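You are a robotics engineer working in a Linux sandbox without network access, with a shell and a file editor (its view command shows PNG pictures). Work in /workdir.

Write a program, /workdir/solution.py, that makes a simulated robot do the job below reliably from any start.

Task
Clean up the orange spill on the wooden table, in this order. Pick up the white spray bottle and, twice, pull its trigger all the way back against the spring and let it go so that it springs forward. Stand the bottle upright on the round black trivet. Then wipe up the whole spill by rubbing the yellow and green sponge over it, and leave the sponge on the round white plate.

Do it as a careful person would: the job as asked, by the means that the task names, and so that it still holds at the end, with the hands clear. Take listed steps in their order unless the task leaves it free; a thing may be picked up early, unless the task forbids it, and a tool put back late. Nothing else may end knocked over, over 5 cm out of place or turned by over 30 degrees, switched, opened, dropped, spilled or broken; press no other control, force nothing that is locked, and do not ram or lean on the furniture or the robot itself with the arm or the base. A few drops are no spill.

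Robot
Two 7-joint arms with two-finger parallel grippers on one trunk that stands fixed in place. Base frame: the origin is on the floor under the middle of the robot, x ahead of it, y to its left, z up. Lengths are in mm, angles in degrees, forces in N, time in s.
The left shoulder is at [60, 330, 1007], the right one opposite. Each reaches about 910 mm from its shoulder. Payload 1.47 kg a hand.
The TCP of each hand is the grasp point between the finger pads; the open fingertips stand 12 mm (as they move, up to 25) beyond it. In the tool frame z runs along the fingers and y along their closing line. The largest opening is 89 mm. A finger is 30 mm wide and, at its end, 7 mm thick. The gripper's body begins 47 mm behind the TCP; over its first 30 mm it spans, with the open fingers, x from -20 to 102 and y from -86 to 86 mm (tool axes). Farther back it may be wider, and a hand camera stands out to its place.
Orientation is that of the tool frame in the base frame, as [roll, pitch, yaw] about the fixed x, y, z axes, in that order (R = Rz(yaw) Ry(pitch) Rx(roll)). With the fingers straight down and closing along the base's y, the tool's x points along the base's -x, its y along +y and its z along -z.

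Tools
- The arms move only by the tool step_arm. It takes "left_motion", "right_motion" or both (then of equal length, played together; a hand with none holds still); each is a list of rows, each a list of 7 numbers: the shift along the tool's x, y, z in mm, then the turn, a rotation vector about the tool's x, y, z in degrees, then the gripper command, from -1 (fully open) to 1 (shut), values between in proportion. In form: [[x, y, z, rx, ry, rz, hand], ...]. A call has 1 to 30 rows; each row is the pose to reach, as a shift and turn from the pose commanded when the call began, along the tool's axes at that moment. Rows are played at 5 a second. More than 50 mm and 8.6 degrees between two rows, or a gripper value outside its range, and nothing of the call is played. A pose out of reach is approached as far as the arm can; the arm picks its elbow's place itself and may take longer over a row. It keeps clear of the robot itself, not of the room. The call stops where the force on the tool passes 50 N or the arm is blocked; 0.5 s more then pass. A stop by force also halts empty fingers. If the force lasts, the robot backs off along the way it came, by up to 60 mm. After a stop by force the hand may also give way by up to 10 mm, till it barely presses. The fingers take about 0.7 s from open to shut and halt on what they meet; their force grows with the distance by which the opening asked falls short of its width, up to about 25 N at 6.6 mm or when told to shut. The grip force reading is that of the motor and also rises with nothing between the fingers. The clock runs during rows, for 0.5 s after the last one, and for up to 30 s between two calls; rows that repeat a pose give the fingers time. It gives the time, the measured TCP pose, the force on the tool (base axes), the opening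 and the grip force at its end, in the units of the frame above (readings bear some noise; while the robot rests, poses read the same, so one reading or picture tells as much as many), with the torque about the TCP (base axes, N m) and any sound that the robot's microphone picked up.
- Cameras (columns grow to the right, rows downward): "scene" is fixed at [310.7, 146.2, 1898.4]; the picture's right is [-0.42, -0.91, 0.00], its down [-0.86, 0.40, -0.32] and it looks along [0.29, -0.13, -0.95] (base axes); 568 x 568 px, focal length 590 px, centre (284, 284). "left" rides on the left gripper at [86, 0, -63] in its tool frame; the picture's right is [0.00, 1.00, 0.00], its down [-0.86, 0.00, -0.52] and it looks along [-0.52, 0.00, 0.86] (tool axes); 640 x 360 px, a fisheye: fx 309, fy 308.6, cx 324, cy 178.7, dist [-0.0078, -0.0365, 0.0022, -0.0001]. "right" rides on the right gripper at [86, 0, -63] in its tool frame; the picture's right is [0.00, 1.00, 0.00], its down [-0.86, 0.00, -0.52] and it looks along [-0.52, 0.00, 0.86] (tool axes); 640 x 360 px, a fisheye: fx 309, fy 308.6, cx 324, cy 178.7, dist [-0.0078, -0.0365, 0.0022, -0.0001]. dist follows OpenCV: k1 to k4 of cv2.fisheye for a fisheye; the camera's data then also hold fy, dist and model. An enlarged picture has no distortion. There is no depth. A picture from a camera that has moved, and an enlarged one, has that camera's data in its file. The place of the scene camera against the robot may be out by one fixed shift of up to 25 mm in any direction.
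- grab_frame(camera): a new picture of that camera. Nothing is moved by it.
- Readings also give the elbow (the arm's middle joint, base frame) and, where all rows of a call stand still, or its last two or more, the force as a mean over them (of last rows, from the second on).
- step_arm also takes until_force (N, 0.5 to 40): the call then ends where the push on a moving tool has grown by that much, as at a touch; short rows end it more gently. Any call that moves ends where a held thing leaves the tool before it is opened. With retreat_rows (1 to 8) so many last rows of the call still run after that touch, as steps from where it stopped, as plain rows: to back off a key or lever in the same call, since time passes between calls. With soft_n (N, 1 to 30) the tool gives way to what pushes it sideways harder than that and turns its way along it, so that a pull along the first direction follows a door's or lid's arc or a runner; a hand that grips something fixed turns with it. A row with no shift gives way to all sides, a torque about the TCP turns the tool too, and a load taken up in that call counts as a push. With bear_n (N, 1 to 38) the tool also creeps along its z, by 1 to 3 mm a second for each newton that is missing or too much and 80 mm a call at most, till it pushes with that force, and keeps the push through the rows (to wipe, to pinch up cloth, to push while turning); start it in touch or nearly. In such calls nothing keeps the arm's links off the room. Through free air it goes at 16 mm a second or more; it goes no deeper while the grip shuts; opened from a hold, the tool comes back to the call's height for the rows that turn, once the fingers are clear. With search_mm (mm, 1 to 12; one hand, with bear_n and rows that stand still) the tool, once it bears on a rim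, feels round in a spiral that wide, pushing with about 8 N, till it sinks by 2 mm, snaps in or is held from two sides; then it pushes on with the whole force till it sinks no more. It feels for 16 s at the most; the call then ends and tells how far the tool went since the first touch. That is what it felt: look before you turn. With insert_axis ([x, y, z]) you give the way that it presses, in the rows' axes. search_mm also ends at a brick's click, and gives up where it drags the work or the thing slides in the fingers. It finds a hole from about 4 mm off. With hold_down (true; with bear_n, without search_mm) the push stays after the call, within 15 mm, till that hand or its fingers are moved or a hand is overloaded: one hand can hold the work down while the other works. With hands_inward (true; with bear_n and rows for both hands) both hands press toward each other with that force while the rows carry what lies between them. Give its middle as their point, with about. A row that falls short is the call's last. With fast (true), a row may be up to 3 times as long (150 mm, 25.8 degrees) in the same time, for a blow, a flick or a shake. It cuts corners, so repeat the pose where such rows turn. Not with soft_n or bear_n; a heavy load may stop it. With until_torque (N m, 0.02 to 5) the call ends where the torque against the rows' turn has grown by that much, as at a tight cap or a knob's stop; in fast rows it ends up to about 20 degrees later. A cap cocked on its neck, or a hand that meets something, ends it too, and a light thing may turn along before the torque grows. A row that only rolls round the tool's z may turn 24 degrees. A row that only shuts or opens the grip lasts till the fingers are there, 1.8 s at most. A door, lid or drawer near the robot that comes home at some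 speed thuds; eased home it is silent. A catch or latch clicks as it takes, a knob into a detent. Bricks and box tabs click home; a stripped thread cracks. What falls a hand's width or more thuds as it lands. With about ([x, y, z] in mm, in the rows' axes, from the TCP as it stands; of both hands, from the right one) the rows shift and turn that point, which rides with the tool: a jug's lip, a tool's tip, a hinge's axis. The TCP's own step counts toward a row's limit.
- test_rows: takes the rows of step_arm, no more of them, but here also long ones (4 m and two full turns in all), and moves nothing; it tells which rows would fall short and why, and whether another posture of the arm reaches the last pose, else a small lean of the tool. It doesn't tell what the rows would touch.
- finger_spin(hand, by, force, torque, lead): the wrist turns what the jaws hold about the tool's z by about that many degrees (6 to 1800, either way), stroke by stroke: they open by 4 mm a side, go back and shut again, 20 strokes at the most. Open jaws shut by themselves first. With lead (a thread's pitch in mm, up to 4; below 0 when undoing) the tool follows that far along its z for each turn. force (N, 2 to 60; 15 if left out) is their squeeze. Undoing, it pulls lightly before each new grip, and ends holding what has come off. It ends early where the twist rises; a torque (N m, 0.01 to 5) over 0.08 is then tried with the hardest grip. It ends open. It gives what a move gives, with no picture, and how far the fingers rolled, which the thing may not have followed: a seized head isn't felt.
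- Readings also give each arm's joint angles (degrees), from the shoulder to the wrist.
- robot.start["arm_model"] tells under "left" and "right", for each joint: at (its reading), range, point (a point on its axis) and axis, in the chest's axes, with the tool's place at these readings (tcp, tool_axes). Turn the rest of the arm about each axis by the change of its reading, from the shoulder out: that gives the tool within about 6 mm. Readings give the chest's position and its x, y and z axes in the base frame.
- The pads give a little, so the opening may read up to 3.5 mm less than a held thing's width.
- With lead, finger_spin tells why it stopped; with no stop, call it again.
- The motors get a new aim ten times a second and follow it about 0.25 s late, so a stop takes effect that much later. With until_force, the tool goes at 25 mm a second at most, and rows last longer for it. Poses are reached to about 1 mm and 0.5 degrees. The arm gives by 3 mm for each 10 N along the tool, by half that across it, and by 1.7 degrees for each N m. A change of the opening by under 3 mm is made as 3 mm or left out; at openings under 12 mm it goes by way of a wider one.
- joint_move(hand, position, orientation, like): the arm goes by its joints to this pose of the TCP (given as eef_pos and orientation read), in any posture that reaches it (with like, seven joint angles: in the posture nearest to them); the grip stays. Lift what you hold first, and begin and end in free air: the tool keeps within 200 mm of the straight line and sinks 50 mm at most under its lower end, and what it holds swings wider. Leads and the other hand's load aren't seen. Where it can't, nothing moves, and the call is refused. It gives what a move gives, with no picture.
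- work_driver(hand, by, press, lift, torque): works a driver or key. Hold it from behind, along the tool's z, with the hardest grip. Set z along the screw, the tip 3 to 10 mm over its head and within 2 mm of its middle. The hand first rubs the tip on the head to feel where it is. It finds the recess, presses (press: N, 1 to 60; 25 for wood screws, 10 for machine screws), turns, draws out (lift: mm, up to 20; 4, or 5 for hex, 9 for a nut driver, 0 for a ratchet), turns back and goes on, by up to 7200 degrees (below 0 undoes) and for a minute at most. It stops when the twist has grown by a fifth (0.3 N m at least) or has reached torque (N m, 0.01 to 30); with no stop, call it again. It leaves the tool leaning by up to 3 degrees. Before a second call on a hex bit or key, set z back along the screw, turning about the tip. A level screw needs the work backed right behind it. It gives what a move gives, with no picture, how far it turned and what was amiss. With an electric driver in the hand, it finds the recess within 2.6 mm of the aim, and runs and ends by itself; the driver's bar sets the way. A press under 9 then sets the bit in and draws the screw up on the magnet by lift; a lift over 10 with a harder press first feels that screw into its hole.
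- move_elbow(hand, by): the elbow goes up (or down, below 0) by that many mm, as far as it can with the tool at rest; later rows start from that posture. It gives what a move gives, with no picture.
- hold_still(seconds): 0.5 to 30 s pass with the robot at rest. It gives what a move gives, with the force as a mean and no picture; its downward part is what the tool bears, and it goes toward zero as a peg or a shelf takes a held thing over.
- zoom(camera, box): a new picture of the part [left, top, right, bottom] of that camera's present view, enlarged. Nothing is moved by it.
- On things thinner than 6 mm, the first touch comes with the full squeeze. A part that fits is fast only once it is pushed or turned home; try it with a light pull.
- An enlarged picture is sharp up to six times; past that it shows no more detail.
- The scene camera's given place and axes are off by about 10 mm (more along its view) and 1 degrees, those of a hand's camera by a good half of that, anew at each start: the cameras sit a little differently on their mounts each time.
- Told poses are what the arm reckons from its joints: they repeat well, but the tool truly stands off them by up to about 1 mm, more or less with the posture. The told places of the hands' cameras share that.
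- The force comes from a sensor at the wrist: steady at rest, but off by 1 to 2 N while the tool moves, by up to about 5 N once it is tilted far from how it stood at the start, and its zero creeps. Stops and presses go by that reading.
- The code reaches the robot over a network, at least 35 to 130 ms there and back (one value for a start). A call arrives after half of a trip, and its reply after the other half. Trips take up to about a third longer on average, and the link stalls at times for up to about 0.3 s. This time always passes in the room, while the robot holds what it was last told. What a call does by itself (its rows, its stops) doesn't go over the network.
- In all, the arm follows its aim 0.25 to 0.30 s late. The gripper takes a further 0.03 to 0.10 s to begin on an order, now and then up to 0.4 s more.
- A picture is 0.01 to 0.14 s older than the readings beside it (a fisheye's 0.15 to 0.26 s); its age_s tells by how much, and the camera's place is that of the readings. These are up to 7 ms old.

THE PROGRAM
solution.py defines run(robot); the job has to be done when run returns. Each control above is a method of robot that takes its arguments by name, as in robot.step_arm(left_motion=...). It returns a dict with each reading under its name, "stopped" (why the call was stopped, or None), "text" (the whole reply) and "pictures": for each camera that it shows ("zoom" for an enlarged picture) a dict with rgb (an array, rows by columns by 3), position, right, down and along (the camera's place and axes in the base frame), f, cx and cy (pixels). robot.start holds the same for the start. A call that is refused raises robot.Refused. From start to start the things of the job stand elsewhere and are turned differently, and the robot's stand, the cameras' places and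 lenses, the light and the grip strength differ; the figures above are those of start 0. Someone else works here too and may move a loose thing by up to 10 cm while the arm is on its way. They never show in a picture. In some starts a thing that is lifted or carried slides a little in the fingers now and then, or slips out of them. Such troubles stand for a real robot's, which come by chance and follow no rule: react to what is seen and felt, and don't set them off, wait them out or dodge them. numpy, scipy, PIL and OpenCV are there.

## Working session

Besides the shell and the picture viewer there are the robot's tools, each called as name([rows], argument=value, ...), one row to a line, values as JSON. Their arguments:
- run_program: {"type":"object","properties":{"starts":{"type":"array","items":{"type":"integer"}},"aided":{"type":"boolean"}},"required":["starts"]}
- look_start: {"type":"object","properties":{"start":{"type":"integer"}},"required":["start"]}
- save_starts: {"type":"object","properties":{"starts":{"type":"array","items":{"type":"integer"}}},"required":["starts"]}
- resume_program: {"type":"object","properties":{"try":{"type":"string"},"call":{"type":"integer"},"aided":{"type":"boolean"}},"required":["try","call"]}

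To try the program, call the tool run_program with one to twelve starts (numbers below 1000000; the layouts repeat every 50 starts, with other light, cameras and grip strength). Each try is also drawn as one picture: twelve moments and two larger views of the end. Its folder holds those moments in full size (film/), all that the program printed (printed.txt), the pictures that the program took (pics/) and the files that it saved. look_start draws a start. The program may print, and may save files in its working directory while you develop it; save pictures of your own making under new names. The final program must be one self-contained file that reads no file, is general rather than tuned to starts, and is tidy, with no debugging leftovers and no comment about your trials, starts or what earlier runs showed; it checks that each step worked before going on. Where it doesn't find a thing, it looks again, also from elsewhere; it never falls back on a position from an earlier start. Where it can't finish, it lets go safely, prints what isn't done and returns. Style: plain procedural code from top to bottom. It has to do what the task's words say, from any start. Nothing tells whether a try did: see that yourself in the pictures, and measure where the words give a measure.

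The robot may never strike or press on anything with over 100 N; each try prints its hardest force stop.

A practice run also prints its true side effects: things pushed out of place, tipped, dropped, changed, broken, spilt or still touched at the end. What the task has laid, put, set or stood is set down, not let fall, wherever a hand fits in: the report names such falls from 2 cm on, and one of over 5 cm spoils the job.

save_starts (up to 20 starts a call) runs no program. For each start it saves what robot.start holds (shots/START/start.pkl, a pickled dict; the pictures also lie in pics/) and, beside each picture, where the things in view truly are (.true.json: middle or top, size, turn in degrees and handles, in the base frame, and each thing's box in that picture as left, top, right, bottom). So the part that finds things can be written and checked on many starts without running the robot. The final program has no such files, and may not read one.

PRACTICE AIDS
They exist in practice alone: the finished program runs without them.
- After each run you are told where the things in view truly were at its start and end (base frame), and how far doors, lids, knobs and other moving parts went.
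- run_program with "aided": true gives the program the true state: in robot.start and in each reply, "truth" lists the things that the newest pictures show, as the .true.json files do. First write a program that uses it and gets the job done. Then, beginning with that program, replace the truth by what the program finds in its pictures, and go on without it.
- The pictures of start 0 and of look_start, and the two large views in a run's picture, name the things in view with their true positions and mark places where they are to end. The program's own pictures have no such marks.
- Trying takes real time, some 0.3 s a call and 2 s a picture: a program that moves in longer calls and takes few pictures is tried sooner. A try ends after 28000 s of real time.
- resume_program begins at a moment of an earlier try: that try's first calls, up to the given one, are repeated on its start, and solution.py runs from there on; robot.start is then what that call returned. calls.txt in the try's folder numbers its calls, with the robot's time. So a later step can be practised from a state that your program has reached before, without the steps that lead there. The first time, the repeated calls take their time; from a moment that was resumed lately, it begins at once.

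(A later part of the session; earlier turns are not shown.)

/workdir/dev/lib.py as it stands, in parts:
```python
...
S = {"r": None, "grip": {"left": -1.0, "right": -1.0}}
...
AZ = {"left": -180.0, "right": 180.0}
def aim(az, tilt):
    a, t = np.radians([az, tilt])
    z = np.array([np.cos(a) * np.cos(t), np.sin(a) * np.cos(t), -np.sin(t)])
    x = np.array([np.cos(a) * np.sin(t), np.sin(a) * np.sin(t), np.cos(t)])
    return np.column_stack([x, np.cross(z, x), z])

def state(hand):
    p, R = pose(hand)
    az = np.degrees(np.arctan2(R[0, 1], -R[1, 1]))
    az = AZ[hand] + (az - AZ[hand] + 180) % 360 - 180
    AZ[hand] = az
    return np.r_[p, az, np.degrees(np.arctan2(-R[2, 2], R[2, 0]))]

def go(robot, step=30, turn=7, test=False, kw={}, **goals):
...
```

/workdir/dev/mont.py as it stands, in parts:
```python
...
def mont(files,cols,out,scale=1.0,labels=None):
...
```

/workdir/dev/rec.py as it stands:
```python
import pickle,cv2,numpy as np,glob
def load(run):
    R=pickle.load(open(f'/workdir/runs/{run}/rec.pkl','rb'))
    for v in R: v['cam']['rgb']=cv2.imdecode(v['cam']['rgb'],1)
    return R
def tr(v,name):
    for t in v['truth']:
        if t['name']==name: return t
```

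```bash
cd /workdir; for s in 12 13 14; do echo == $s; grep -E "^spill|^wipe" runs/008_start$s/log.txt; grep -E "^go" runs/008_start$s/log.txt | python -c "
import sys,re
for l in sys.stdin:
    m=re.match(r'go (\w+) (\[.*?\]) err (\[.*?\]) (.{0,40})',l); e=eval(m[3])
    if max(map(abs,e))>3: print(m[1],m[2],m[3],m[4])
"; done
python - <<'E'
import sys; sys.path.insert(0,'dev')
from rec import *; from mont import mont
ims=[];L=[]
for s in (12,13,14):
    R=load(f'008_start{s}')
    for tag,n in (('sponge held','left'),('wiped','left'),('end','left')):
        v=[x for x in R if x['tag']==tag and x['name']==n][0]; ims.append(v['cam']['rgb'][...,::-1]); L.append(f'{s} {tag}')
mont(ims,3,'dev/m1.png',scale=.8,labels=L)
E
```

```text
== 12
spill [647.55292195  52.32570494] [ 169  175   68   48 2447]
wipe None [587.1, 50.0, 931.5] [0.1, 0.4, -0.2] 46.7 5.8
right [760.0, -384.0, 1125.0, 10.0, 45.0] [-0.3, 0.1, 13.9, 0.0, 0.1] stopped in row 11 (right hand): the forc
left [598.0, 32.0, 935.0, -25.0, 70.0] [-15.5, 15.7, -0.4, -2.4, -0.0] None [175.3, -69.1, -88.6, 70.3, 96.7, -
left [598.0, 32.0, 880.0, -25.0, 70.0] [-13.5, 15.8, 51.0, -1.6, -0.1] None [175.5, -66.9, -92.4, 70.1, 99.8, -
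left [598.0, 52.0, 940.0, -25.0, 70.0] [-10.8, -3.2, -9.0, -1.3, -0.3] None [175.5, -70.9, -86.9, 69.9, 93.9, -
left [542.0, 303.0, 885.0, -10.0, 70.0] [0.1, -0.2, 18.7, -0.0, -0.0] stopped in row 9 (left hand): the force 
== 13
spill [656.25600785  -2.81338892] [ 108  175   82   64 4078]
wipe None [559.6, 17.5, 933.6] [-0.1, -0.3, -0.1] 46.6 5.9
left [632.0, -187.0, 1106.0, -48.0, 0.0] [-10.0, 11.4, 0.4, 0.2, -0.1] None [175.3, -66.6, -96.9, 99.0, 11.9, -
right [617.0, -470.0, 1125.0, 10.0, 45.0] [0.2, -0.1, 13.3, 0.0, 0.3] stopped in row 10 (right hand): the forc
left [507.0, 50.0, 935.0, -70.0, 70.0] [0.7, -1.2, -3.2, -0.1, 0.1] None [163.4, -73.8, -78.3, 88.6, 104.5, 
left [606.0, -23.0, 935.0, -25.0, 70.0] [-50.9, 39.7, -1.1, -23.4, -0.3] None [175.1, -69.7, -86.6, 72.6, 101.2, 
left [606.0, -23.0, 880.0, -25.0, 70.0] [-50.3, 39.8, 53.6, -22.9, -0.3] None [175.3, -69.7, -86.6, 72.3, 101.1, 
left [606.0, -3.0, 940.0, -25.0, 70.0] [-46.7, 20.3, -6.4, -22.4, -0.3] None [175.7, -69.8, -86.8, 71.1, 100.9, 
left [705.0, 249.0, 940.0, -10.0, 70.0] [-15.2, -16.3, -1.0, -1.2, -0.4] None [175.6, -72.1, -91.5, 30.8, 95.0, -
left [705.0, 249.0, 940.0, -10.0, 70.0] [-14.3, -13.8, -0.5, -1.2, -0.6] None [175.4, -72.4, -90.3, 30.5, 93.8, -
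left [705.0, 249.0, 885.0, -10.0, 70.0] [-4.6, -4.5, 19.9, -0.3, -0.3] stopped in row 10 (left hand): the force
== 14
spill [657.61857991 105.40945365] [ 214  174   86   71 4887]
wipe None [614.8, 104.9, 892.4] [3.6, -0.1, 5.8] 47.1 7.5
right [758.0, -326.0, 1125.0, 10.0, 45.0] [0.1, -0.5, 13.9, -0.1, -0.1] stopped in row 10 (right hand): the forc
left [608.0, 85.0, 880.0, -25.0, 70.0] [0.5, -0.8, 17.4, -0.0, -0.2] stopped in row 11 (left hand): the force
left [608.0, 105.0, 940.0, -25.0, 70.0] [-3.6, -1.3, -5.0, 0.1, 0.4] None [19.8, 12.1, 2.6, 114.2, 1.0, 34.1,
left [648.0, 356.0, 885.0, -10.0, 70.0] [0.5, 0.4, 18.2, -0.1, -0.0] stopped in row 10 (left hand): the force
```

View /workdir/dev/m1.png

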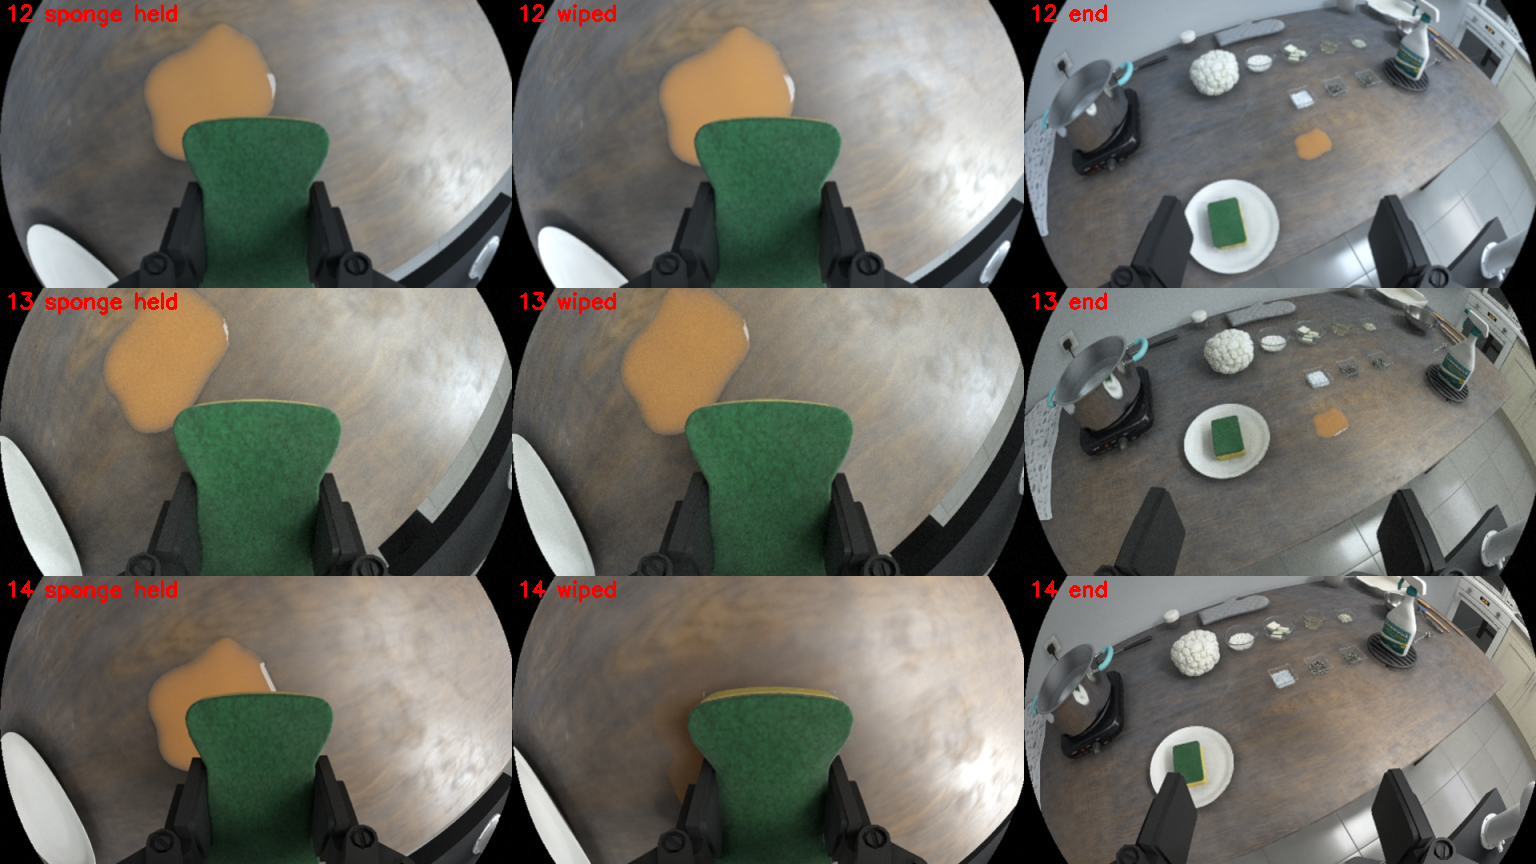

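```bash
cd /workdir; cat > dev/joints.py <<'E'
import sys,re
for run in sys.argv[2:]:
    print('==',run)
    for l in open(f'runs/{run}/log.txt'):
        m=re.match(r'go (\w+) (\[.*?\]) err (\[.*?\]) .*?(\[[^\]]*\]) elbow (\[.*?\])',l)
        if l.startswith(sys.argv[1]): print(l.strip())
        if m and m[1]==sys.argv[1]: print([round(x) for x in eval(m[2])],[round(x) for x in eval(m[4])],[round(x) for x in eval(m[5])])
E
python dev/joints.py left 008_start13 008_start14 | cut -c1-110; python -c "
import pickle
d=pickle.load(open('shots/0/start.pkl','rb'));print(d['arm_model']['left']['range'])
for s in range(20):
    d=pickle.load(open(f'shots/{s}/start.pkl','rb'));print(s,[round(x) for x in d['left_joint angles']],[round(x) for x in d['left_eef_pos']],[round(x) for x in d['right_joint angles']],[round(x) for x in d['right_eef_pos']])
"
```

```text
== 008_start13
left [52.8, -13.8, -15.6, 86.8, -3.8, 106.5, -143.3] [-180.0, -0.1, -179.8]
[369, 131, 1250, -180, 90] [53, -11, -16, 80, -3, 111, -144] [67, 345, 1304]
[380, 220, 1250, -170, 90] [47, -18, -20, 85, -6, 111, -144] [45, 373, 1301]
[450, 250, 1220, -110, 55] [30, -2, -38, 82, 32, 114, -108] [104, 342, 1301]
[560, 300, 1250, -65, 25] [24, -9, -41, 101, 59, 81, -90] [66, 365, 1303]
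[400, 250, 1250, -25, 25] [-3, -63, 5, 146, 41, 40, -41] [-176, 315, 1187]
[544, -91, 1126, -48, 0] [156, -41, -100, 128, 4, -50, -44] [264, 365, 1221]
[591, -143, 1106, -48, 0] [171, -50, -110, 112, 4, -47, -48] [300, 319, 1183]
[632, -187, 1106, -48, 0] [175, -67, -97, 99, 12, -44, -75] [335, 300, 1117]
[534, -80, 1107, -48, 0] [153, -64, -86, 131, 13, -56, -73] [316, 401, 1141]
[400, 250, 1250, -25, 25] [101, -62, -21, 125, 107, -74, -127] [122, 557, 1189]
[493, 89, 1005, -70, 70] [159, -73, -67, 89, 106, -92, -175] [333, 381, 1113]
[502, 64, 934, -70, 70] [160, -74, -77, 92, 105, -82, -174] [339, 377, 1100]
[507, 50, 893, -70, 70] [162, -76, -81, 93, 102, -78, -173] [345, 370, 1084]
[507, 50, 935, -70, 70] [163, -74, -78, 89, 104, -82, -175] [341, 360, 1099]
[606, -23, 935, -25, 70] [175, -70, -87, 73, 101, -80, -158] [337, 301, 1112]
[606, -23, 880, -25, 70] [175, -70, -87, 72, 101, -80, -158] [337, 300, 1111]
[606, -3, 940, -25, 70] [176, -70, -87, 71, 101, -80, -158] [337, 298, 1111]
[546, 37, 940, -25, 70] [173, -65, -90, 81, 100, -81, -130] [330, 311, 1132]
[705, 249, 940, -10, 70] [176, -72, -92, 31, 95, -85, -164] [342, 299, 1096]
[705, 249, 940, -10, 70] [175, -72, -90, 30, 94, -85, -165] [343, 300, 1096]
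[705, 249, 885, -10, 70] [174, -76, -89, 32, 92, -83, -164] [348, 308, 1079]
[659, 251, 1017, -10, 70] [170, -66, -84, 39, 94, -93, -160] [331, 327, 1131]
[400, 250, 1250, -25, 25] [100, -62, -21, 124, 108, -73, -128] [120, 558, 1189]
== 008_start14
left [38.0, -16.3, -5.3, 89.8, -1.5, 106.3, -147.5] [-180.0, 0.0, 180.0]
[362, 150, 1250, -180, 90] [38, -14, -5, 83, -1, 110, -148] [48, 346, 1304]
[380, 220, 1250, -170, 90] [34, -16, -10, 85, -3, 111, -148] [37, 357, 1303]
[450, 250, 1220, -110, 55] [18, -2, -26, 82, 33, 114, -108] [104, 340, 1301]
[560, 300, 1250, -65, 25] [11, -8, -30, 101, 61, 82, -91] [70, 355, 1303]
[400, 250, 1250, -25, 25] [-9, -63, 7, 145, 48, 44, -45] [-174, 286, 1186]
[518, 69, 1125, -37, 0] [-12, -27, 37, 143, 156, 37, -144] [-29, 279, 1286]
[574, 27, 1105, -37, 0] [-19, -9, 46, 130, 163, 37, -160] [63, 291, 1302]
[622, -9, 1105, -37, 0] [-17, 8, 48, 116, 168, 31, -176] [142, 314, 1293]
[519, 69, 1105, -37, 0] [-12, -25, 38, 144, 158, 39, -147] [-19, 280, 1290]
[400, 250, 1250, -25, 25] [-8, -64, 7, 146, 46, 43, -45] [-176, 291, 1184]
[509, 101, 1005, -86, 70] [11, -1, 9, 116, 22, 59, -76] [103, 314, 1301]
[511, 75, 934, -86, 70] [13, 5, 11, 120, 22, 48, -76] [133, 303, 1294]
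[512, 60, 893, -86, 70] [14, 10, 12, 121, 23, 41, -76] [156, 295, 1287]
[512, 60, 935, -86, 70] [14, 7, 12, 119, 22, 47, -75] [141, 299, 1292]
[608, 85, 935, -25, 70] [23, 14, 1, 112, 0, 34, -1] [171, 282, 1279]
[608, 85, 880, -25, 70] [23, 17, 2, 114, 0, 28, -1] [185, 276, 1272]
[608, 105, 940, -25, 70] [20, 12, 3, 114, 1, 34, -3] [165, 290, 1282]
[548, 145, 940, -25, 70] [18, 0, 2, 129, 3, 32, -7] [108, 312, 1300]
[648, 356, 940, -10, 70] [4, 12, -8, 113, 11, 36, -21] [172, 330, 1283]
[648, 356, 940, -10, 70] [4, 12, -8, 113, 11, 36, -21] [172, 330, 1283]
[648, 356, 885, -10, 70] [4, 15, -7, 116, 12, 30, -23] [186, 329, 1277]
[608, 364, 1016, -10, 70] [3, 0, -8, 116, 7, 45, -20] [111, 335, 1300]
[400, 250, 1250, -25, 25] [14, -63, -4, 148, 19, 33, -25] [-171, 390, 1185]
[[-175.0, 175.0], [-116.0, 118.0], [-175.0, 175.0], [-3.0, 181.0], [-175.0, 175.0], [-95.0, 178.0], [-175.0, 175.0]]
0 [34, -16, -1, 91, 0, 105, -148] [365, 141, 1218] [43, -11, -8, 83, -2, 108, -145] [371, -123, 1238]
1 [69, -22, -27, 104, -10, 96, -137] [368, 135, 1159] [70, -30, -27, 106, -14, 101, -137] [348, -181, 1178]
2 [64, -29, -24, 108, -12, 99, -139] [349, 179, 1170] [50, -12, -14, 81, -3, 110, -144] [369, -131, 1246]
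3 [37, -22, -5, 106, -2, 96, -148] [361, 151, 1163] [59, -17, -21, 91, -6, 104, -142] [366, -139, 1216]
4 [42, -15, -6, 100, -2, 95, -144] [376, 110, 1163] [73, -18, -30, 83, -10, 112, -140] [358, -159, 1253]
5 [63, -30, -23, 102, -12, 105, -140] [339, 195, 1202] [37, -9, 0, 87, 0, 102, -144] [380, -94, 1208]
6 [34, -7, 3, 83, 0, 104, -143] [383, 83, 1216] [-28, -11, -20, 90, -4, 100, 131] [305, -647, 1192]
7 [69, -24, -27, 106, -11, 96, -137] [365, 143, 1157] [63, -15, -23, 85, -6, 108, -142] [366, -140, 1238]
8 [31, -12, 1, 82, 0, 110, -148] [368, 136, 1247] [47, -13, -10, 95, -2, 99, -143] [377, -107, 1184]
9 [42, -11, 3, 81, 1, 110, -134] [314, 65, 1247] [70, -30, -28, 111, -13, 96, -136] [352, -170, 1150]
10 [50, -16, -12, 103, -4, 92, -142] [376, 109, 1148] [67, -33, -25, 107, -14, 103, -138] [338, -198, 1182]
11 [83, -30, -34, 99, -17, 106, -132] [350, 175, 1201] [70, -19, -28, 88, -10, 109, -140] [360, -155, 1236]
12 [45, -17, -9, 96, -3, 101, -145] [367, 134, 1195] [-35, -10, -10, 89, -2, 101, 135] [333, -623, 1197]
13 [53, -14, -16, 87, -4, 106, -143] [369, 131, 1228] [69, -34, -27, 109, -15, 102, -136] [339, -196, 1174]
14 [38, -16, -5, 90, -2, 106, -148] [362, 150, 1227] [59, -14, -20, 87, -5, 106, -142] [369, -132, 1228]
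15 [50, -19, -14, 100, -4, 98, -143] [367, 138, 1180] [71, -28, -28, 101, -13, 104, -137] [348, -180, 1199]
16 [75, -31, -30, 106, -16, 101, -134] [350, 176, 1173] [70, -31, -27, 104, -14, 104, -137] [343, -188, 1189]
17 [18, 3, 16, 82, -1, 95, -146] [458, 65, 1158] [66, -30, -25, 99, -12, 108, -139] [336, -201, 1218]
18 [68, -23, -26, 103, -10, 97, -138] [365, 142, 1168] [67, -28, -26, 106, -12, 99, -138] [354, -167, 1169]
19 [34, -8, 3, 86, 0, 103, -143] [382, 87, 1208] [65, -25, -24, 93, -11, 110, -141] [344, -186, 1234]
```

```bash
cd /workdir; grep -n "" runs/008_start13/calls.txt | sed -n 74,86p; grep -n "bottle done" runs/008_start13/log.txt | cut -c1-60
cat > dev/t1.py <<'E'
def run(robot):
    import io, contextlib
    S["r"] = robot.hold_still(seconds=.5); AZ.update(left=0, right=0)
    def g(**k):
        with contextlib.redirect_stdout(io.StringIO()): r = go(robot, step=45, turn=8, **k)
        for h in k: print(" ", h[0], np.round(k[h]).astype(int).tolist(), "e", np.abs(state(h) - k[h]).max().round(), np.round(r[h + "_joint angles"]).astype(int).tolist(), r["stopped"] or "")
    LH = [480, 270, 1250, -40, 30]
    e = Rot.from_matrix(aim(*LH[3:])).as_euler("xyz", degrees=True)
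    S["r"] = r = robot.joint_move(hand="left", position=LH[:3], orientation=e.tolist(), like=[0, -30, 0, 125, 45, 55, -45])
    print(r["left_joint angles"], r["t"], r["left_eef_pos"])
    for x, y in [(494, 0), (500, -190), (620, -80), (720, 0), (720, -190), (800, -100), (600, -280), (450, 100)]:
        laz = np.degrees(np.arctan2(y - 330, x - 60)) - 35
        z = aim(laz, 0)[:, 2]; p = np.array([x, y, 1105.])
        print(x, y)
        g(right=[x, y, 1160, laz + 90, 45])
        g(left=[*(p - 130 * z + [0, 0, 20]), laz, 0])
        g(left=[*p, laz, 0])
        g(left=[*(p - 130 * z), laz, 0])
        g(left=LH)
import sys
_run = run
def run(robot):
    old = sys.stdout
    sys.stdout = open("log.txt", "w", buffering=1)
    try: _run(robot)
    finally: sys.stdout = old
E
cat dev/lib.py dev/t1.py > solution.py
```

```text
74:74 70.9 s hold_still
75:75 70.9 s grab_frame
76:76 71.0 s grab_frame
77:77 73.5 s step_arm
78:78 74.5 s hold_still
79:79 74.6 s grab_frame
80:80 74.7 s grab_frame
81:81 74.8 s grab_frame
82:82 78.4 s step_arm
83:83 79.5 s hold_still
84:84 79.6 s grab_frame
85:85 80.8 s step_arm
86:86 81.9 s hold_still
56:  SEE bottle done 74.5 bottle [620.0, -469.0, 1013.0] -17
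```

resume_program(try="008_start13", call=81)

```text
start 13: the program ran to its end; ended at 164 s after 42 calls; force stops 0; side effects: sponge was laid on the spill, not wiped over it; picture: runs/009_start13/film.png
truly, at the start (base frame, mm): spray bottle middle [627.0, -192.0, 995.0], turned -145.0 degrees; spray bottle trigger middle [657.0, -171.0, 1085.0], turned to -0.0 degrees (shut 0.0, open 20.0); trivet middle [617.0, -470.0, 869.0], turned -165.0 degrees; sponge middle [507.0, 50.0, 876.0]; side plate middle [705.0, 249.0, 870.0], turned -98.0 degrees
truly, at the end (base frame, mm): spray bottle middle [620.0, -469.0, 1013.0], turned -170.0 degrees; spray bottle trigger middle [656.0, -463.0, 1103.0], turned to -0.0 degrees (shut 0.0, open 20.0); trivet middle [617.0, -470.0, 869.0], turned -165.0 degrees; sponge middle [507.0, 50.0, 876.0]; side plate middle [705.0, 249.0, 870.0], turned -98.0 degrees
truly, parts that move: spray bottle trigger turns from 0 (shut) to 20 (open) degrees: -0 at the start, -0 to 20 on the way, -0 at the end
```

```bash
cd /workdir; cat $(ls -d runs/* | tail -1)/log.txt
```

```text
[6.8, -39.3, -9.9, 129.4, 42.8, 48.6, -60.5] 79.3 [480.3, 270.5, 1249.7]
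494 0
  r [494, 0, 1160, 18, 45] e 0.0 [-26, -31, 56, 120, 21, 35, 6] 
  l [454, 124, 1125, -72, 0] e 1.0 [44, -30, -38, 147, 90, 58, -126] 
  l [494, 0, 1105, -72, 0] e 1.0 [54, -10, -32, 136, 114, 56, -136] 
  l [454, 124, 1105, -72, 0] e 1.0 [43, -28, -39, 148, 92, 60, -130] 
  l [480, 270, 1250, -40, 30] e 1.0 [8, -39, -10, 129, 42, 48, -60] 
500 -190
  r [500, -190, 1160, 5, 45] e 1.0 [-21, -40, 33, 134, 25, 37, -5] 
  l [488, -61, 1125, -85, 0] e 1.0 [47, 0, -23, 125, 107, 66, -128] 
  l [500, -190, 1105, -85, 0] e 1.0 [52, 15, -16, 108, 119, 58, -130] 
  l [488, -61, 1105, -85, 0] e 2.0 [44, 1, -20, 126, 108, 68, -131] 
  l [480, 270, 1250, -40, 30] e 1.0 [9, -39, -11, 129, 41, 48, -59] 
620 -80
  r [620, -80, 1160, 19, 45] e 1.0 [-34, -6, 57, 110, 3, 29, 4] 
  l [578, 43, 1125, -71, 0] e 2.0 [44, 2, -33, 122, 108, 67, -128] 
  l [620, -80, 1105, -71, 0] e 1.0 [47, 19, -26, 106, 120, 60, -128] 
  l [578, 43, 1105, -71, 0] e 2.0 [40, 4, -30, 123, 110, 68, -130] 
  l [480, 270, 1250, -40, 30] e 0.0 [10, -40, -12, 130, 41, 47, -59] 
720 0
  r [720, 0, 1160, 28, 45] e 0.0 [-11, 32, 54, 75, -37, 42, 17] 
  l [658, 114, 1125, -62, 0] e 1.0 [39, 10, -38, 114, 112, 68, -125] 
  l [720, 0, 1105, -62, 0] e 1.0 [40, 28, -31, 95, 123, 62, -123] 
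  l [658, 114, 1105, -62, 0] e 1.0 [35, 12, -35, 115, 114, 70, -128] 
  l [480, 270, 1250, -40, 30] e 2.0 [12, -40, -13, 129, 39, 47, -58] 
720 -190
  r [720, -190, 1160, 17, 45] e 1.0 [-44, 17, 62, 95, -21, 33, 8] 
  l [682, -66, 1125, -73, 0] e 2.0 [37, 28, -22, 90, 115, 64, -119] 
  l [720, -190, 1105, -73, 0] e 1.0 [40, 49, -18, 60, 118, 52, -111] 
  l [682, -66, 1105, -73, 0] e 3.0 [37, 30, -22, 91, 116, 65, -121] 
  l [480, 270, 1250, -40, 30] e 1.0 [13, -40, -14, 130, 38, 46, -57] 
800 -100
  r [800, -100, 1160, 25, 45] e 1.0 [-12, 41, 50, 60, -35, 46, 6] 
  l [745, 18, 1125, -65, 0] e 4.0 [34, 32, -30, 86, 118, 67, -116] 
  l [800, -100, 1105, -65, 0] e 2.0 [34, 55, -26, 52, 122, 53, -107] 
  l [745, 18, 1105, -65, 0] e 2.0 [33, 34, -28, 87, 120, 67, -119] 
  l [480, 270, 1250, -40, 30] e 0.0 [15, -40, -15, 130, 36, 46, -56] 
600 -280
  r [600, -280, 1160, 7, 45] e 0.0 [-50, -26, 47, 121, 39, 36, -28] 
  l [585, -151, 1125, -83, 0] e 2.0 [50, 24, -26, 97, 115, 66, -121] 
  l [600, -280, 1105, -83, 0] e 1.0 [52, 43, -20, 70, 120, 55, -115] 
  l [585, -151, 1105, -83, 0] e 1.0 [49, 25, -25, 98, 116, 67, -123] 
  l [480, 270, 1250, -40, 30] e 2.0 [16, -41, -15, 130, 35, 45, -55] 
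450 100
  r [450, 100, 1160, 24, 45] e 1.0 [-40, -45, 70, 110, 44, 44, -3] 
  l [396, 218, 1125, -66, 0] e 1.0 [42, -66, -48, 162, 61, 39, -109] 
  l [450, 100, 1105, -66, 0] e 1.0 [77, -52, -54, 150, 99, 22, -143] 
  l [396, 218, 1105, -66, 0] e 1.0 [42, -66, -50, 163, 60, 38, -111] 
  l [480, 270, 1250, -40, 30] e 1.0 [16, -41, -15, 130, 35, 45, -55] 
```

```bash
cd /workdir; python - <<'E'
import sys; sys.path.insert(0,'dev')
from rec import *
import os
for run in sorted(glob.glob('runs/00[78]_*')):
    R=pickle.load(open(run+'/rec.pkl','rb'))
    def c(tag,name):
        for v in R:
            if v['tag']==tag and tr(v,name): return np.array(tr(v,name)['centre'])
        return np.full(3,np.nan)
    z=lambda tag:[round(v['r']['right_eef_pos'][2]-tr(v,'spray bottle')['centre'][2]) for v in R if v['tag']==tag and tr(v,'spray bottle')][:1]
    zs=lambda tag:[round(v['r']['left_eef_pos'][2]-tr(v,'sponge')['centre'][2]) for v in R if v['tag']==tag and tr(v,'sponge')][:1]
    print(run[5:],c('at','spray bottle')-c('survey','spray bottle'),c('sponge at','sponge')-c('survey','sponge'),[z(t) for t in('gripped','lifted','presented','pinpost','over trivet')],[zs(t) for t in ('sponge gripped','sponge lifted','sponge held','wipe check','over plate')],[v['r']['left_finger_gap'] for v in R if v['tag']=='pulled'],[tr(v,'spray bottle trigger')['now'] for v in R if v['tag']=='pulled'])
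E
cat > dev/v2.py <<'E'
import sys; sys.path.insert(0,'dev')
from rec import *; from mont import mont
ims=[];L=[]
for s,tag,n,k in ((11,'survey','left',2),(12,'pre','right',0),(16,'pinpre','left',0),(18,'pulled','left',0),(19,'pre','left',0)):
    R=load(f'008_start{s}')
    v=[x for x in R if x['tag']==tag and x['name']==n][k]; rgb=v['cam']['rgb']; f=cv2.GaussianBlur(rgb.astype(np.float32),(0,0),.8)
    teal=(np.minimum(f[...,1],f[...,2])-f[...,0])/(f.max(-1)+10)
    ims+= [rgb[...,::-1],cv2.applyColorMap(np.clip(teal*320,0,255).astype(np.uint8),cv2.COLORMAP_JET)]; L+=[f'{s} {tag}','']
mont(ims,2,'dev/m1.png',scale=.8,labels=L)
E
python dev/v2.py
```

```text
007_start10 [0. 0. 0.] [0. 0. 0.] [[125], [126], [124], [125], [125]] [[19], [22], [22], [22], [22]] [52.4, 52.8] [20.0, 20.0]
007_start9 [0. 0. 0.] [0. 0. 0.] [[126], [125], [126], [126], [126]] [[19], [23], [23], [23], [24]] [52.3, 51.1] [20.0, 20.0]
008_start11 [0. 0. 0.] [0. 0. 0.] [[125], [125], [125], [125], [125]] [[20], [24], [23], [22], [23]] [52.8, 52.8] [20.0, 20.0]
008_start12 [0. 0. 0.] [0. 0. 0.] [[125], [125], [125], [125], [125]] [[19], [23], [22], [23], [22]] [52.8, 52.4] [20.0, 20.0]
008_start13 [0. 0. 0.] [0. 0. 0.] [[125], [125], [124], [125], [126]] [[19], [23], [23], [23], [23]] [53.3, 53.3] [20.0, 20.0]
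008_start14 [0. 0. 0.] [0. 0. 0.] [[125], [124], [125], [126], [125]] [[19], [22], [22], [23], [23]] [52.7, 52.4] [20.0, 20.0]
008_start15 [0. 0. 0.] [0. 0. 0.] [[125], [125], [125], [125], [126]] [[19], [22], [22], [23], [22]] [52.8, 52.8] [20.0, 20.0]
008_start16 [0. 0. 0.] [0. 0. 0.] [[124], [125], [125], [124], [135]] [[19], [22], [23], [23], [22]] [51.2, 51.2] [20.0, 20.0]
008_start17 [0. 0. 0.] [0. 0. 0.] [[125], [125], [125], [126], [126]] [[20], [23], [22], [23], [23]] [52.6, 52.6] [20.0, 20.0]
008_start18 [0. 0. 0.] [0. 0. 0.] [[124], [125], [125], [128], [128]] [[19], [22], [23], [22], [22]] [52.8, 52.8] [20.0, 20.0]
008_start19 [0. 0. 0.] [0. 0. 0.] [[125], [125], [125], [126], [125]] [[19], [23], [22], [22], [22]] [52.7, 52.7] [20.0, 20.0]
```

View /workdir/dev/m1.png

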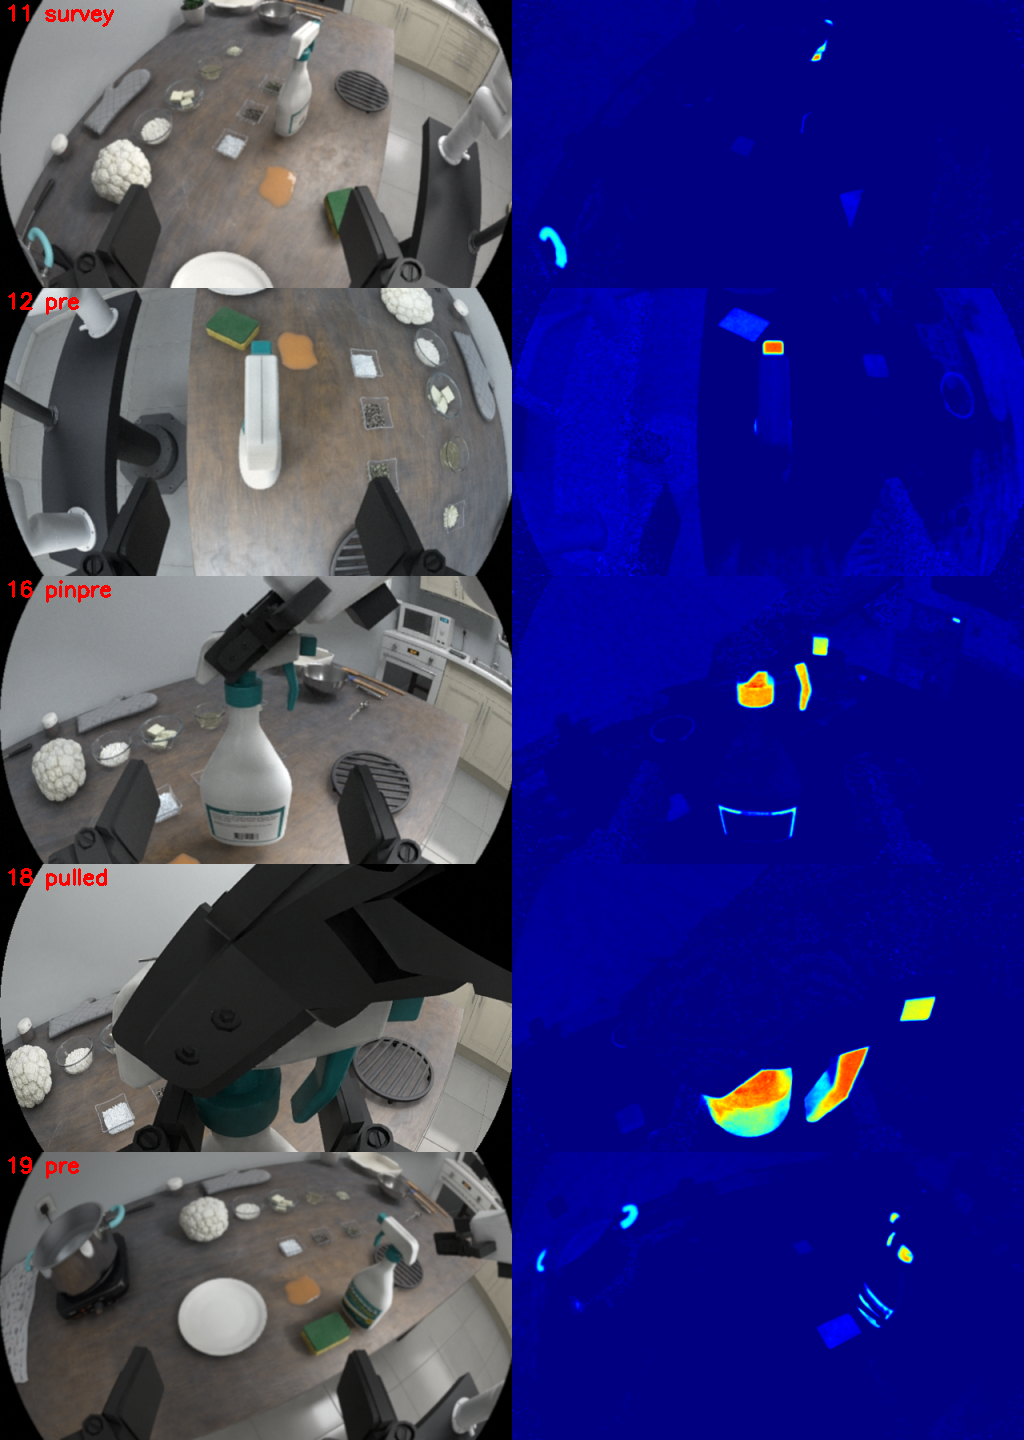

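```bash
cd /workdir; cat > dev/vision.py <<'E'
import itertools

import cv2
import numpy as np
from scipy.optimize import least_squares, minimize
from scipy.spatial.transform import Rotation

UP = np.array([0.0, 0.0, 1.0])
WORK_AREA = (300, 960, -700, 620)
rig = {"table": 860.0, "mount": {"left": np.zeros(6), "right": np.zeros(6)}}

def turn(axis, degrees):
    return Rotation.from_rotvec(np.asarray(axis, float) * degrees, degrees=True).as_matrix()

def mounted(picture, error):
    """The picture with its camera's mounting error (a shift and a turn, in the camera's axes) taken out."""
    axes = np.array([picture["right"], picture["down"], picture["along"]])
    return dict(picture, eye=picture["position"] + error[:3] @ axes, axes=turn(error[3:], 1) @ axes)

def project(view, points):
    """Fisheye pixel (column, row) of each point."""
    x, y, z = np.moveaxis((points - view["eye"]) @ view["axes"].T, -1, 0)
    radius = np.hypot(x, y) + 1e-9
    angle = np.minimum(np.arctan2(radius, z), 1.3)
    scale = angle * np.polyval([*view["dist"][::-1], 1], angle ** 2) / radius
    return np.stack([view["cx"] - 0.5 + view["f"] * scale * x, view["cy"] - 0.5 + view["fy"] * scale * y], -1)

def grid(area, step, height):
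    x, y = np.meshgrid(np.arange(area[0], area[1], step), np.arange(area[2], area[3], step), indexing="ij")
    return np.stack([x, y, np.full(x.shape, height)], -1).astype(float)

def sample(view, image, points):
    """What the image shows at each point of a grid; 0 outside the picture."""
    return cv2.remap(image, project(view, points).astype(np.float32), None, cv2.INTER_LINEAR)

def blur(image, sigma):
    return cv2.GaussianBlur(image.astype(np.float32), (0, 0), sigma)

def grain_matches(one, other, reach):
    """Cells at which the same patches of wood grain show in two plan views."""
    half, pairs = 20, []
    shown = cv2.blur((one[1] & other[1]).astype(np.float32), (2 * half, 2 * half)) > 0.99
    far = half + reach
    for i in range(far, shown.shape[0] - far, 24):
        for j in range(far, shown.shape[1] - far, 30):
            if not shown[i, j]:
                continue
            fit = cv2.matchTemplate(other[0][i - far:i + far + 1, j - far:j + far + 1],
                                    one[0][i - half:i + half + 1, j - half:j + half + 1], cv2.TM_CCOEFF_NORMED)
            u, v = np.unravel_index(fit.argmax(), fit.shape)
            if fit[u, v] > 0.5 and 0 < u < 2 * reach and 0 < v < 2 * reach:
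                du = (fit[u + 1, v] - fit[u - 1, v]) / (4 * fit[u, v] - 2 * fit[u + 1, v] - 2 * fit[u - 1, v] + 1e-9)
                dv = (fit[u, v + 1] - fit[u, v - 1]) / (4 * fit[u, v] - 2 * fit[u, v + 1] - 2 * fit[u, v - 1] + 1e-9)
                pairs.append([[i, j], [i + u - reach + du, j + v - reach + dv]])
    return np.array(pairs).reshape(-1, 2, 2)

def calibrate(pictures):
    """Finds the hand cameras' mounting errors and the table's height by making the wood grain agree in all views."""
    def views_of(x):
        return [mounted(p, x[:6] if p["hand"] == "left" else x[6:12]) for p in pictures]

    def on_table(view, rays, height):
        rays = rays @ view["axes"]
        return (view["eye"] + rays * (height - view["eye"][2]) / rays[:, 2:])[:, :2]

    def misfit(x):
        views = views_of(x)
        gaps = [on_table(views[a], rays_a, x[12]) - on_table(views[b], rays_b, x[12]) for a, rays_a, b, rays_b in matches]
        return np.r_[np.concatenate(gaps).ravel(), (x - start) / spread]

    x = start = np.r_[np.zeros(12), rig["table"]]
    spread = np.r_[np.tile([10, 10, 10, 1, 1, 1], 2), 50]
    for reach, tolerance in ((20, 5.0), (6, 1.5), (3, 1.0)):
        views, cells, plans, matches = views_of(x), grid(WORK_AREA, 2, x[12]), [], []
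        for view in views:
            plan = sample(view, blur(view["rgb"], 0.7), cells)
            grain = plan[..., 0] - 0.6 * plan[..., 2]
            grain = blur(grain, 0.8) - blur(grain, 4)
            plans.append((grain / (np.sqrt(blur(grain ** 2, 5)) + 0.3), plan.sum(-1) > 60))
        for a, b in itertools.combinations(range(len(views)), 2):
            pairs = grain_matches(plans[a], plans[b], reach)
            points = cells[0, 0] + 2 * pairs @ np.eye(2, 3)
            matches.append((a, (points[:, 0] - views[a]["eye"]) @ views[a]["axes"].T,
                            b, (points[:, 1] - views[b]["eye"]) @ views[b]["axes"].T))
        result = least_squares(misfit, x, loss="cauchy", f_scale=tolerance, x_scale="jac")
        x = result.x
    rig["mount"], rig["table"] = {"left": x[:6], "right": x[6:12]}, x[12]
    return int(np.sum(np.abs(result.fun) < 1.5) / 2), np.median(np.abs(result.fun))
E
cat > dev/c4.py <<'E'
import sys; sys.path.insert(0,'dev')
from rec import *; from vision import *; import time,os
out={}
for run in sorted(glob.glob('runs/00[78]_*')):
    R=load(run[5:]); P=[dict(v['cam'],hand=v['name']) for v in R if v['tag']=='survey' and v['name']!='scene']
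    rig['table']=860.; t=time.time(); q=calibrate(P)
    print(run[5:],q[0],q[1].round(2),rig['mount']['left'].round(1),rig['mount']['right'].round(1),rig['table'].round(1),round(time.time()-t,1))
    out[run[5:]]=dict(rig)
pickle.dump(out,open('dev/cal.pkl','wb'))
E
python dev/c4.py
```

```text
007_start10 1837 0.57 [ 0.3  2.4 -1.3 -0.1 -0.3 -0.2] [ 2.1  9.3  1.8 -0.4  0.1 -0.1] 859.7 4.8
007_start9 1930 0.5 [  3.7   2.  -11.5  -1.   -0.   -0.1] [-0.9  0.  -0.3  0.7 -0.2 -0.5] 861.4 4.8
008_start11 2000 0.53 [ 6.8  5.6 -0.4 -0.6  0.4  0.3] [ 5.7  2.3  2.  -0.5  0.4  0.8] 859.8 5.0
008_start12 1841 0.6 [ 2.4  0.6  1.  -0.4 -0.1 -0.4] [-1.4  4.5  5.5 -0.4 -0.1 -0.2] 860.3 4.9
008_start13 1796 0.61 [ 2.7  0.4 12.9  0.4  0.   0.4] [-1.2  0.3 -2.2  0.7  0.3  0.6] 859.4 4.9
008_start14 1721 0.47 [-0.3  0.6 -1.   0.1 -0.6 -0.8] [-0.6  1.2  5.6  0.1  0.2  0.2] 861.1 5.1
008_start15 1359 0.57 [ 6.   0.9  0.4  0.3  0.4 -0. ] [ 2.6  2.8 -3.9 -0.3 -0.1 -0.1] 861.5 5.0
008_start16 1782 0.47 [7.1 3.7 0.2 0.6 0.3 1.1] [-1.7 -6.6 12.1  0.3  0.8  0. ] 859.9 5.5
008_start17 1891 0.5 [-2.6 -8.2  9.3 -0.2 -0.2 -0.1] [ 2.9 -1.1  0.2  0.5  0.5  0.3] 860.7 5.3
008_start18 1801 0.51 [ 0.4  0.6  3.8 -0.6  0.2  0. ] [ 1.9  1.7  4.  -0.4  0.6  0.4] 861.7 5.7
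008_start19 1571 0.57 [ 5.7 -0.2 -2.8 -0.3 -0.2  0.6] [  2.4  -1.5 -10.6   0.1   0.1   0.8] 861.8 5.1
```

```bash
cd /workdir; cat > dev/bottle.py <<'E'
from vision import *

TEAL, WHITE = 0, 1
PIVOT = np.array([35.5, 0, 248])

def ring(z, half_x, half_y, power=1.0):
    a = np.linspace(0, 2 * np.pi, 16, endpoint=False)
    c, s = np.cos(a), np.sin(a)
    return np.column_stack([half_x * np.sign(c) * abs(c) ** power, half_y * np.sign(s) * abs(s) ** power, np.full(16, z)])

def slab(outline, half_y):
    return np.array([[x, y, z] for x, z in outline for y in (-half_y, half_y)], float)

# The bottle as convex parts: x toward the nozzle, z up the neck from the foot.
BOTTLE = [
    (WHITE, np.r_[ring(2, 50, 26, 0.75), ring(50, 53, 29, 0.75), ring(100, 52, 28, 0.75), ring(125, 43, 25, 0.8), ring(172, 16, 15)]),
    (WHITE, np.r_[ring(170, 15, 15), ring(206, 14, 14)]),
    (TEAL, np.r_[ring(206, 16.5, 16.5), ring(226, 16.5, 16.5)]),
    (TEAL, np.r_[ring(226, 11, 11), ring(237, 11, 11)]),
    (WHITE, slab([(-38, 237), (-32, 270), (5, 270), (46, 270), (46, 247), (10, 237)], 12.5)),
    (WHITE, slab([(-40, 224), (-38, 240), (-18, 240), (-33, 224)], 12)),
    (TEAL, slab([(46, 252), (46, 267), (58, 267), (58, 252)], 7.5)),
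    (TEAL, slab([(33, 243), (41, 245), (47, 218), (41, 218)], 6)),
    (TEAL, slab([(47, 218), (41, 218), (38, 201), (43, 200)], 6)),
]
TRIGGER_PARTS = 2

def colour_cues(view):
    """For each pixel, from -1 to 1: how surely it is the bottle's teal, and its white."""
    if "cues" not in view:
        rgb = blur(view["rgb"], 0.7)
        teal = np.clip((rgb[..., 1:].min(-1) - rgb[..., 0]) / (rgb.max(-1) + 10) / 0.15 - 2, -1, 1)
        light = rgb.min(-1) - 2 * np.maximum(rgb[..., 0] - rgb[..., 2], 0)
        usual = np.median(light[rgb.max(-1) > 40])
        white = np.clip((light / usual - 1.3) / 0.3, -1, 1)
        view["cues"] = np.dstack([teal, 0.25 * np.maximum(white, teal)])
    return view["cues"]

def draw_bottle(view, foot, axes, trigger=0.0):
    """The bottle as this view would show it: the share of teal and white in each pixel, and the drawing's place."""
    parts = [corners for _, corners in BOTTLE]
    swing = turn([0, 1, 0], trigger)
    parts[-TRIGGER_PARTS:] = [(corners - PIVOT) @ swing.T + PIVOT for corners in parts[-TRIGGER_PARTS:]]
    pixels = project(view, foot + np.concatenate(parts) @ axes.T)
    size = view["rgb"].shape[1::-1]
    low = np.clip(pixels.min(0) - 2, 0, size).astype(int)
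    high = np.clip(pixels.max(0) + 3, 0, size).astype(int)
    canvas = np.zeros((max(high[1] - low[1], 1), max(high[0] - low[0], 1), 2), np.uint8)
    outlines = np.split(np.round((pixels - low) * 16).astype(np.int32), np.cumsum([len(p) for p in parts])[:-1])
    eye = (view["eye"] - foot) @ axes
    depth = [np.linalg.norm(np.clip(eye, p.min(0), p.max(0)) - eye) for p in parts]
    for k in np.argsort(depth)[::-1]:
        colour = (255, 0) if BOTTLE[k][0] == TEAL else (0, 255)
        cv2.fillConvexPoly(canvas, cv2.convexHull(outlines[k]), colour, cv2.LINE_AA, 4)
    return canvas, low, high
E
cat > dev/b1.py <<'E'
import sys; sys.path.insert(0,'dev')
from rec import *; from bottle import *; from mont import mont
CAL=pickle.load(open('dev/cal.pkl','rb'))
def views(run):
    R=load(run); rig.update(CAL[run])
    for v in R:
        if v['name']!='scene': v['view']=mounted(dict(v['cam'],hand=v['name']),rig['mount'][v['name']])
    return [v for v in R if v['name']!='scene']
def true_pose(v):
    b=tr(v,'spray bottle'); A=turn(UP,b['yaw']+180); return np.array(b['centre'])-135*UP-2.5*A[:,0],A
def overlay(view,foot,A,trig=0,size=380):
    c,lo,hi=draw_bottle(view,foot,A,trig); m=np.zeros((360,640,2),np.uint8); m[lo[1]:hi[1],lo[0]:hi[0]]=c[:hi[1]-lo[1],:hi[0]-lo[0]]
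    lo=np.maximum(lo-10,0); hi=np.minimum(hi+10,[640,360]); k=size/max(hi-lo)
    im=cv2.resize(view['rgb'][lo[1]:hi[1],lo[0]:hi[0],::-1],None,fx=k,fy=k,interpolation=cv2.INTER_CUBIC); mm=cv2.resize(m[lo[1]:hi[1],lo[0]:hi[0]],None,fx=k,fy=k)
    for ch,col in((1,(0,200,0)),(0,(0,0,255))):
        cv2.drawContours(im,cv2.findContours((mm[...,ch]>160).astype(np.uint8),cv2.RETR_LIST,cv2.CHAIN_APPROX_NONE)[0],-1,col,1)
    return im
if __name__=='__main__':
    ims=[]
    for run in ('007_start9','008_start16'):
        V=views(run)
        for tag,n,k in(('survey','right',0),('survey','right',1),('pre','right',0),('at','right',0),('pinpre','left',0),('pulled','left',0)):
            v=[x for x in V if x['tag']==tag and x['name']==n][k]
            ims.append(overlay(v['view'],*true_pose(v),tr(v,'spray bottle trigger')['now'],size=480))
    mont(ims,4,'dev/m1.png')
E
python dev/b1.py
```

```text
(no output)
```

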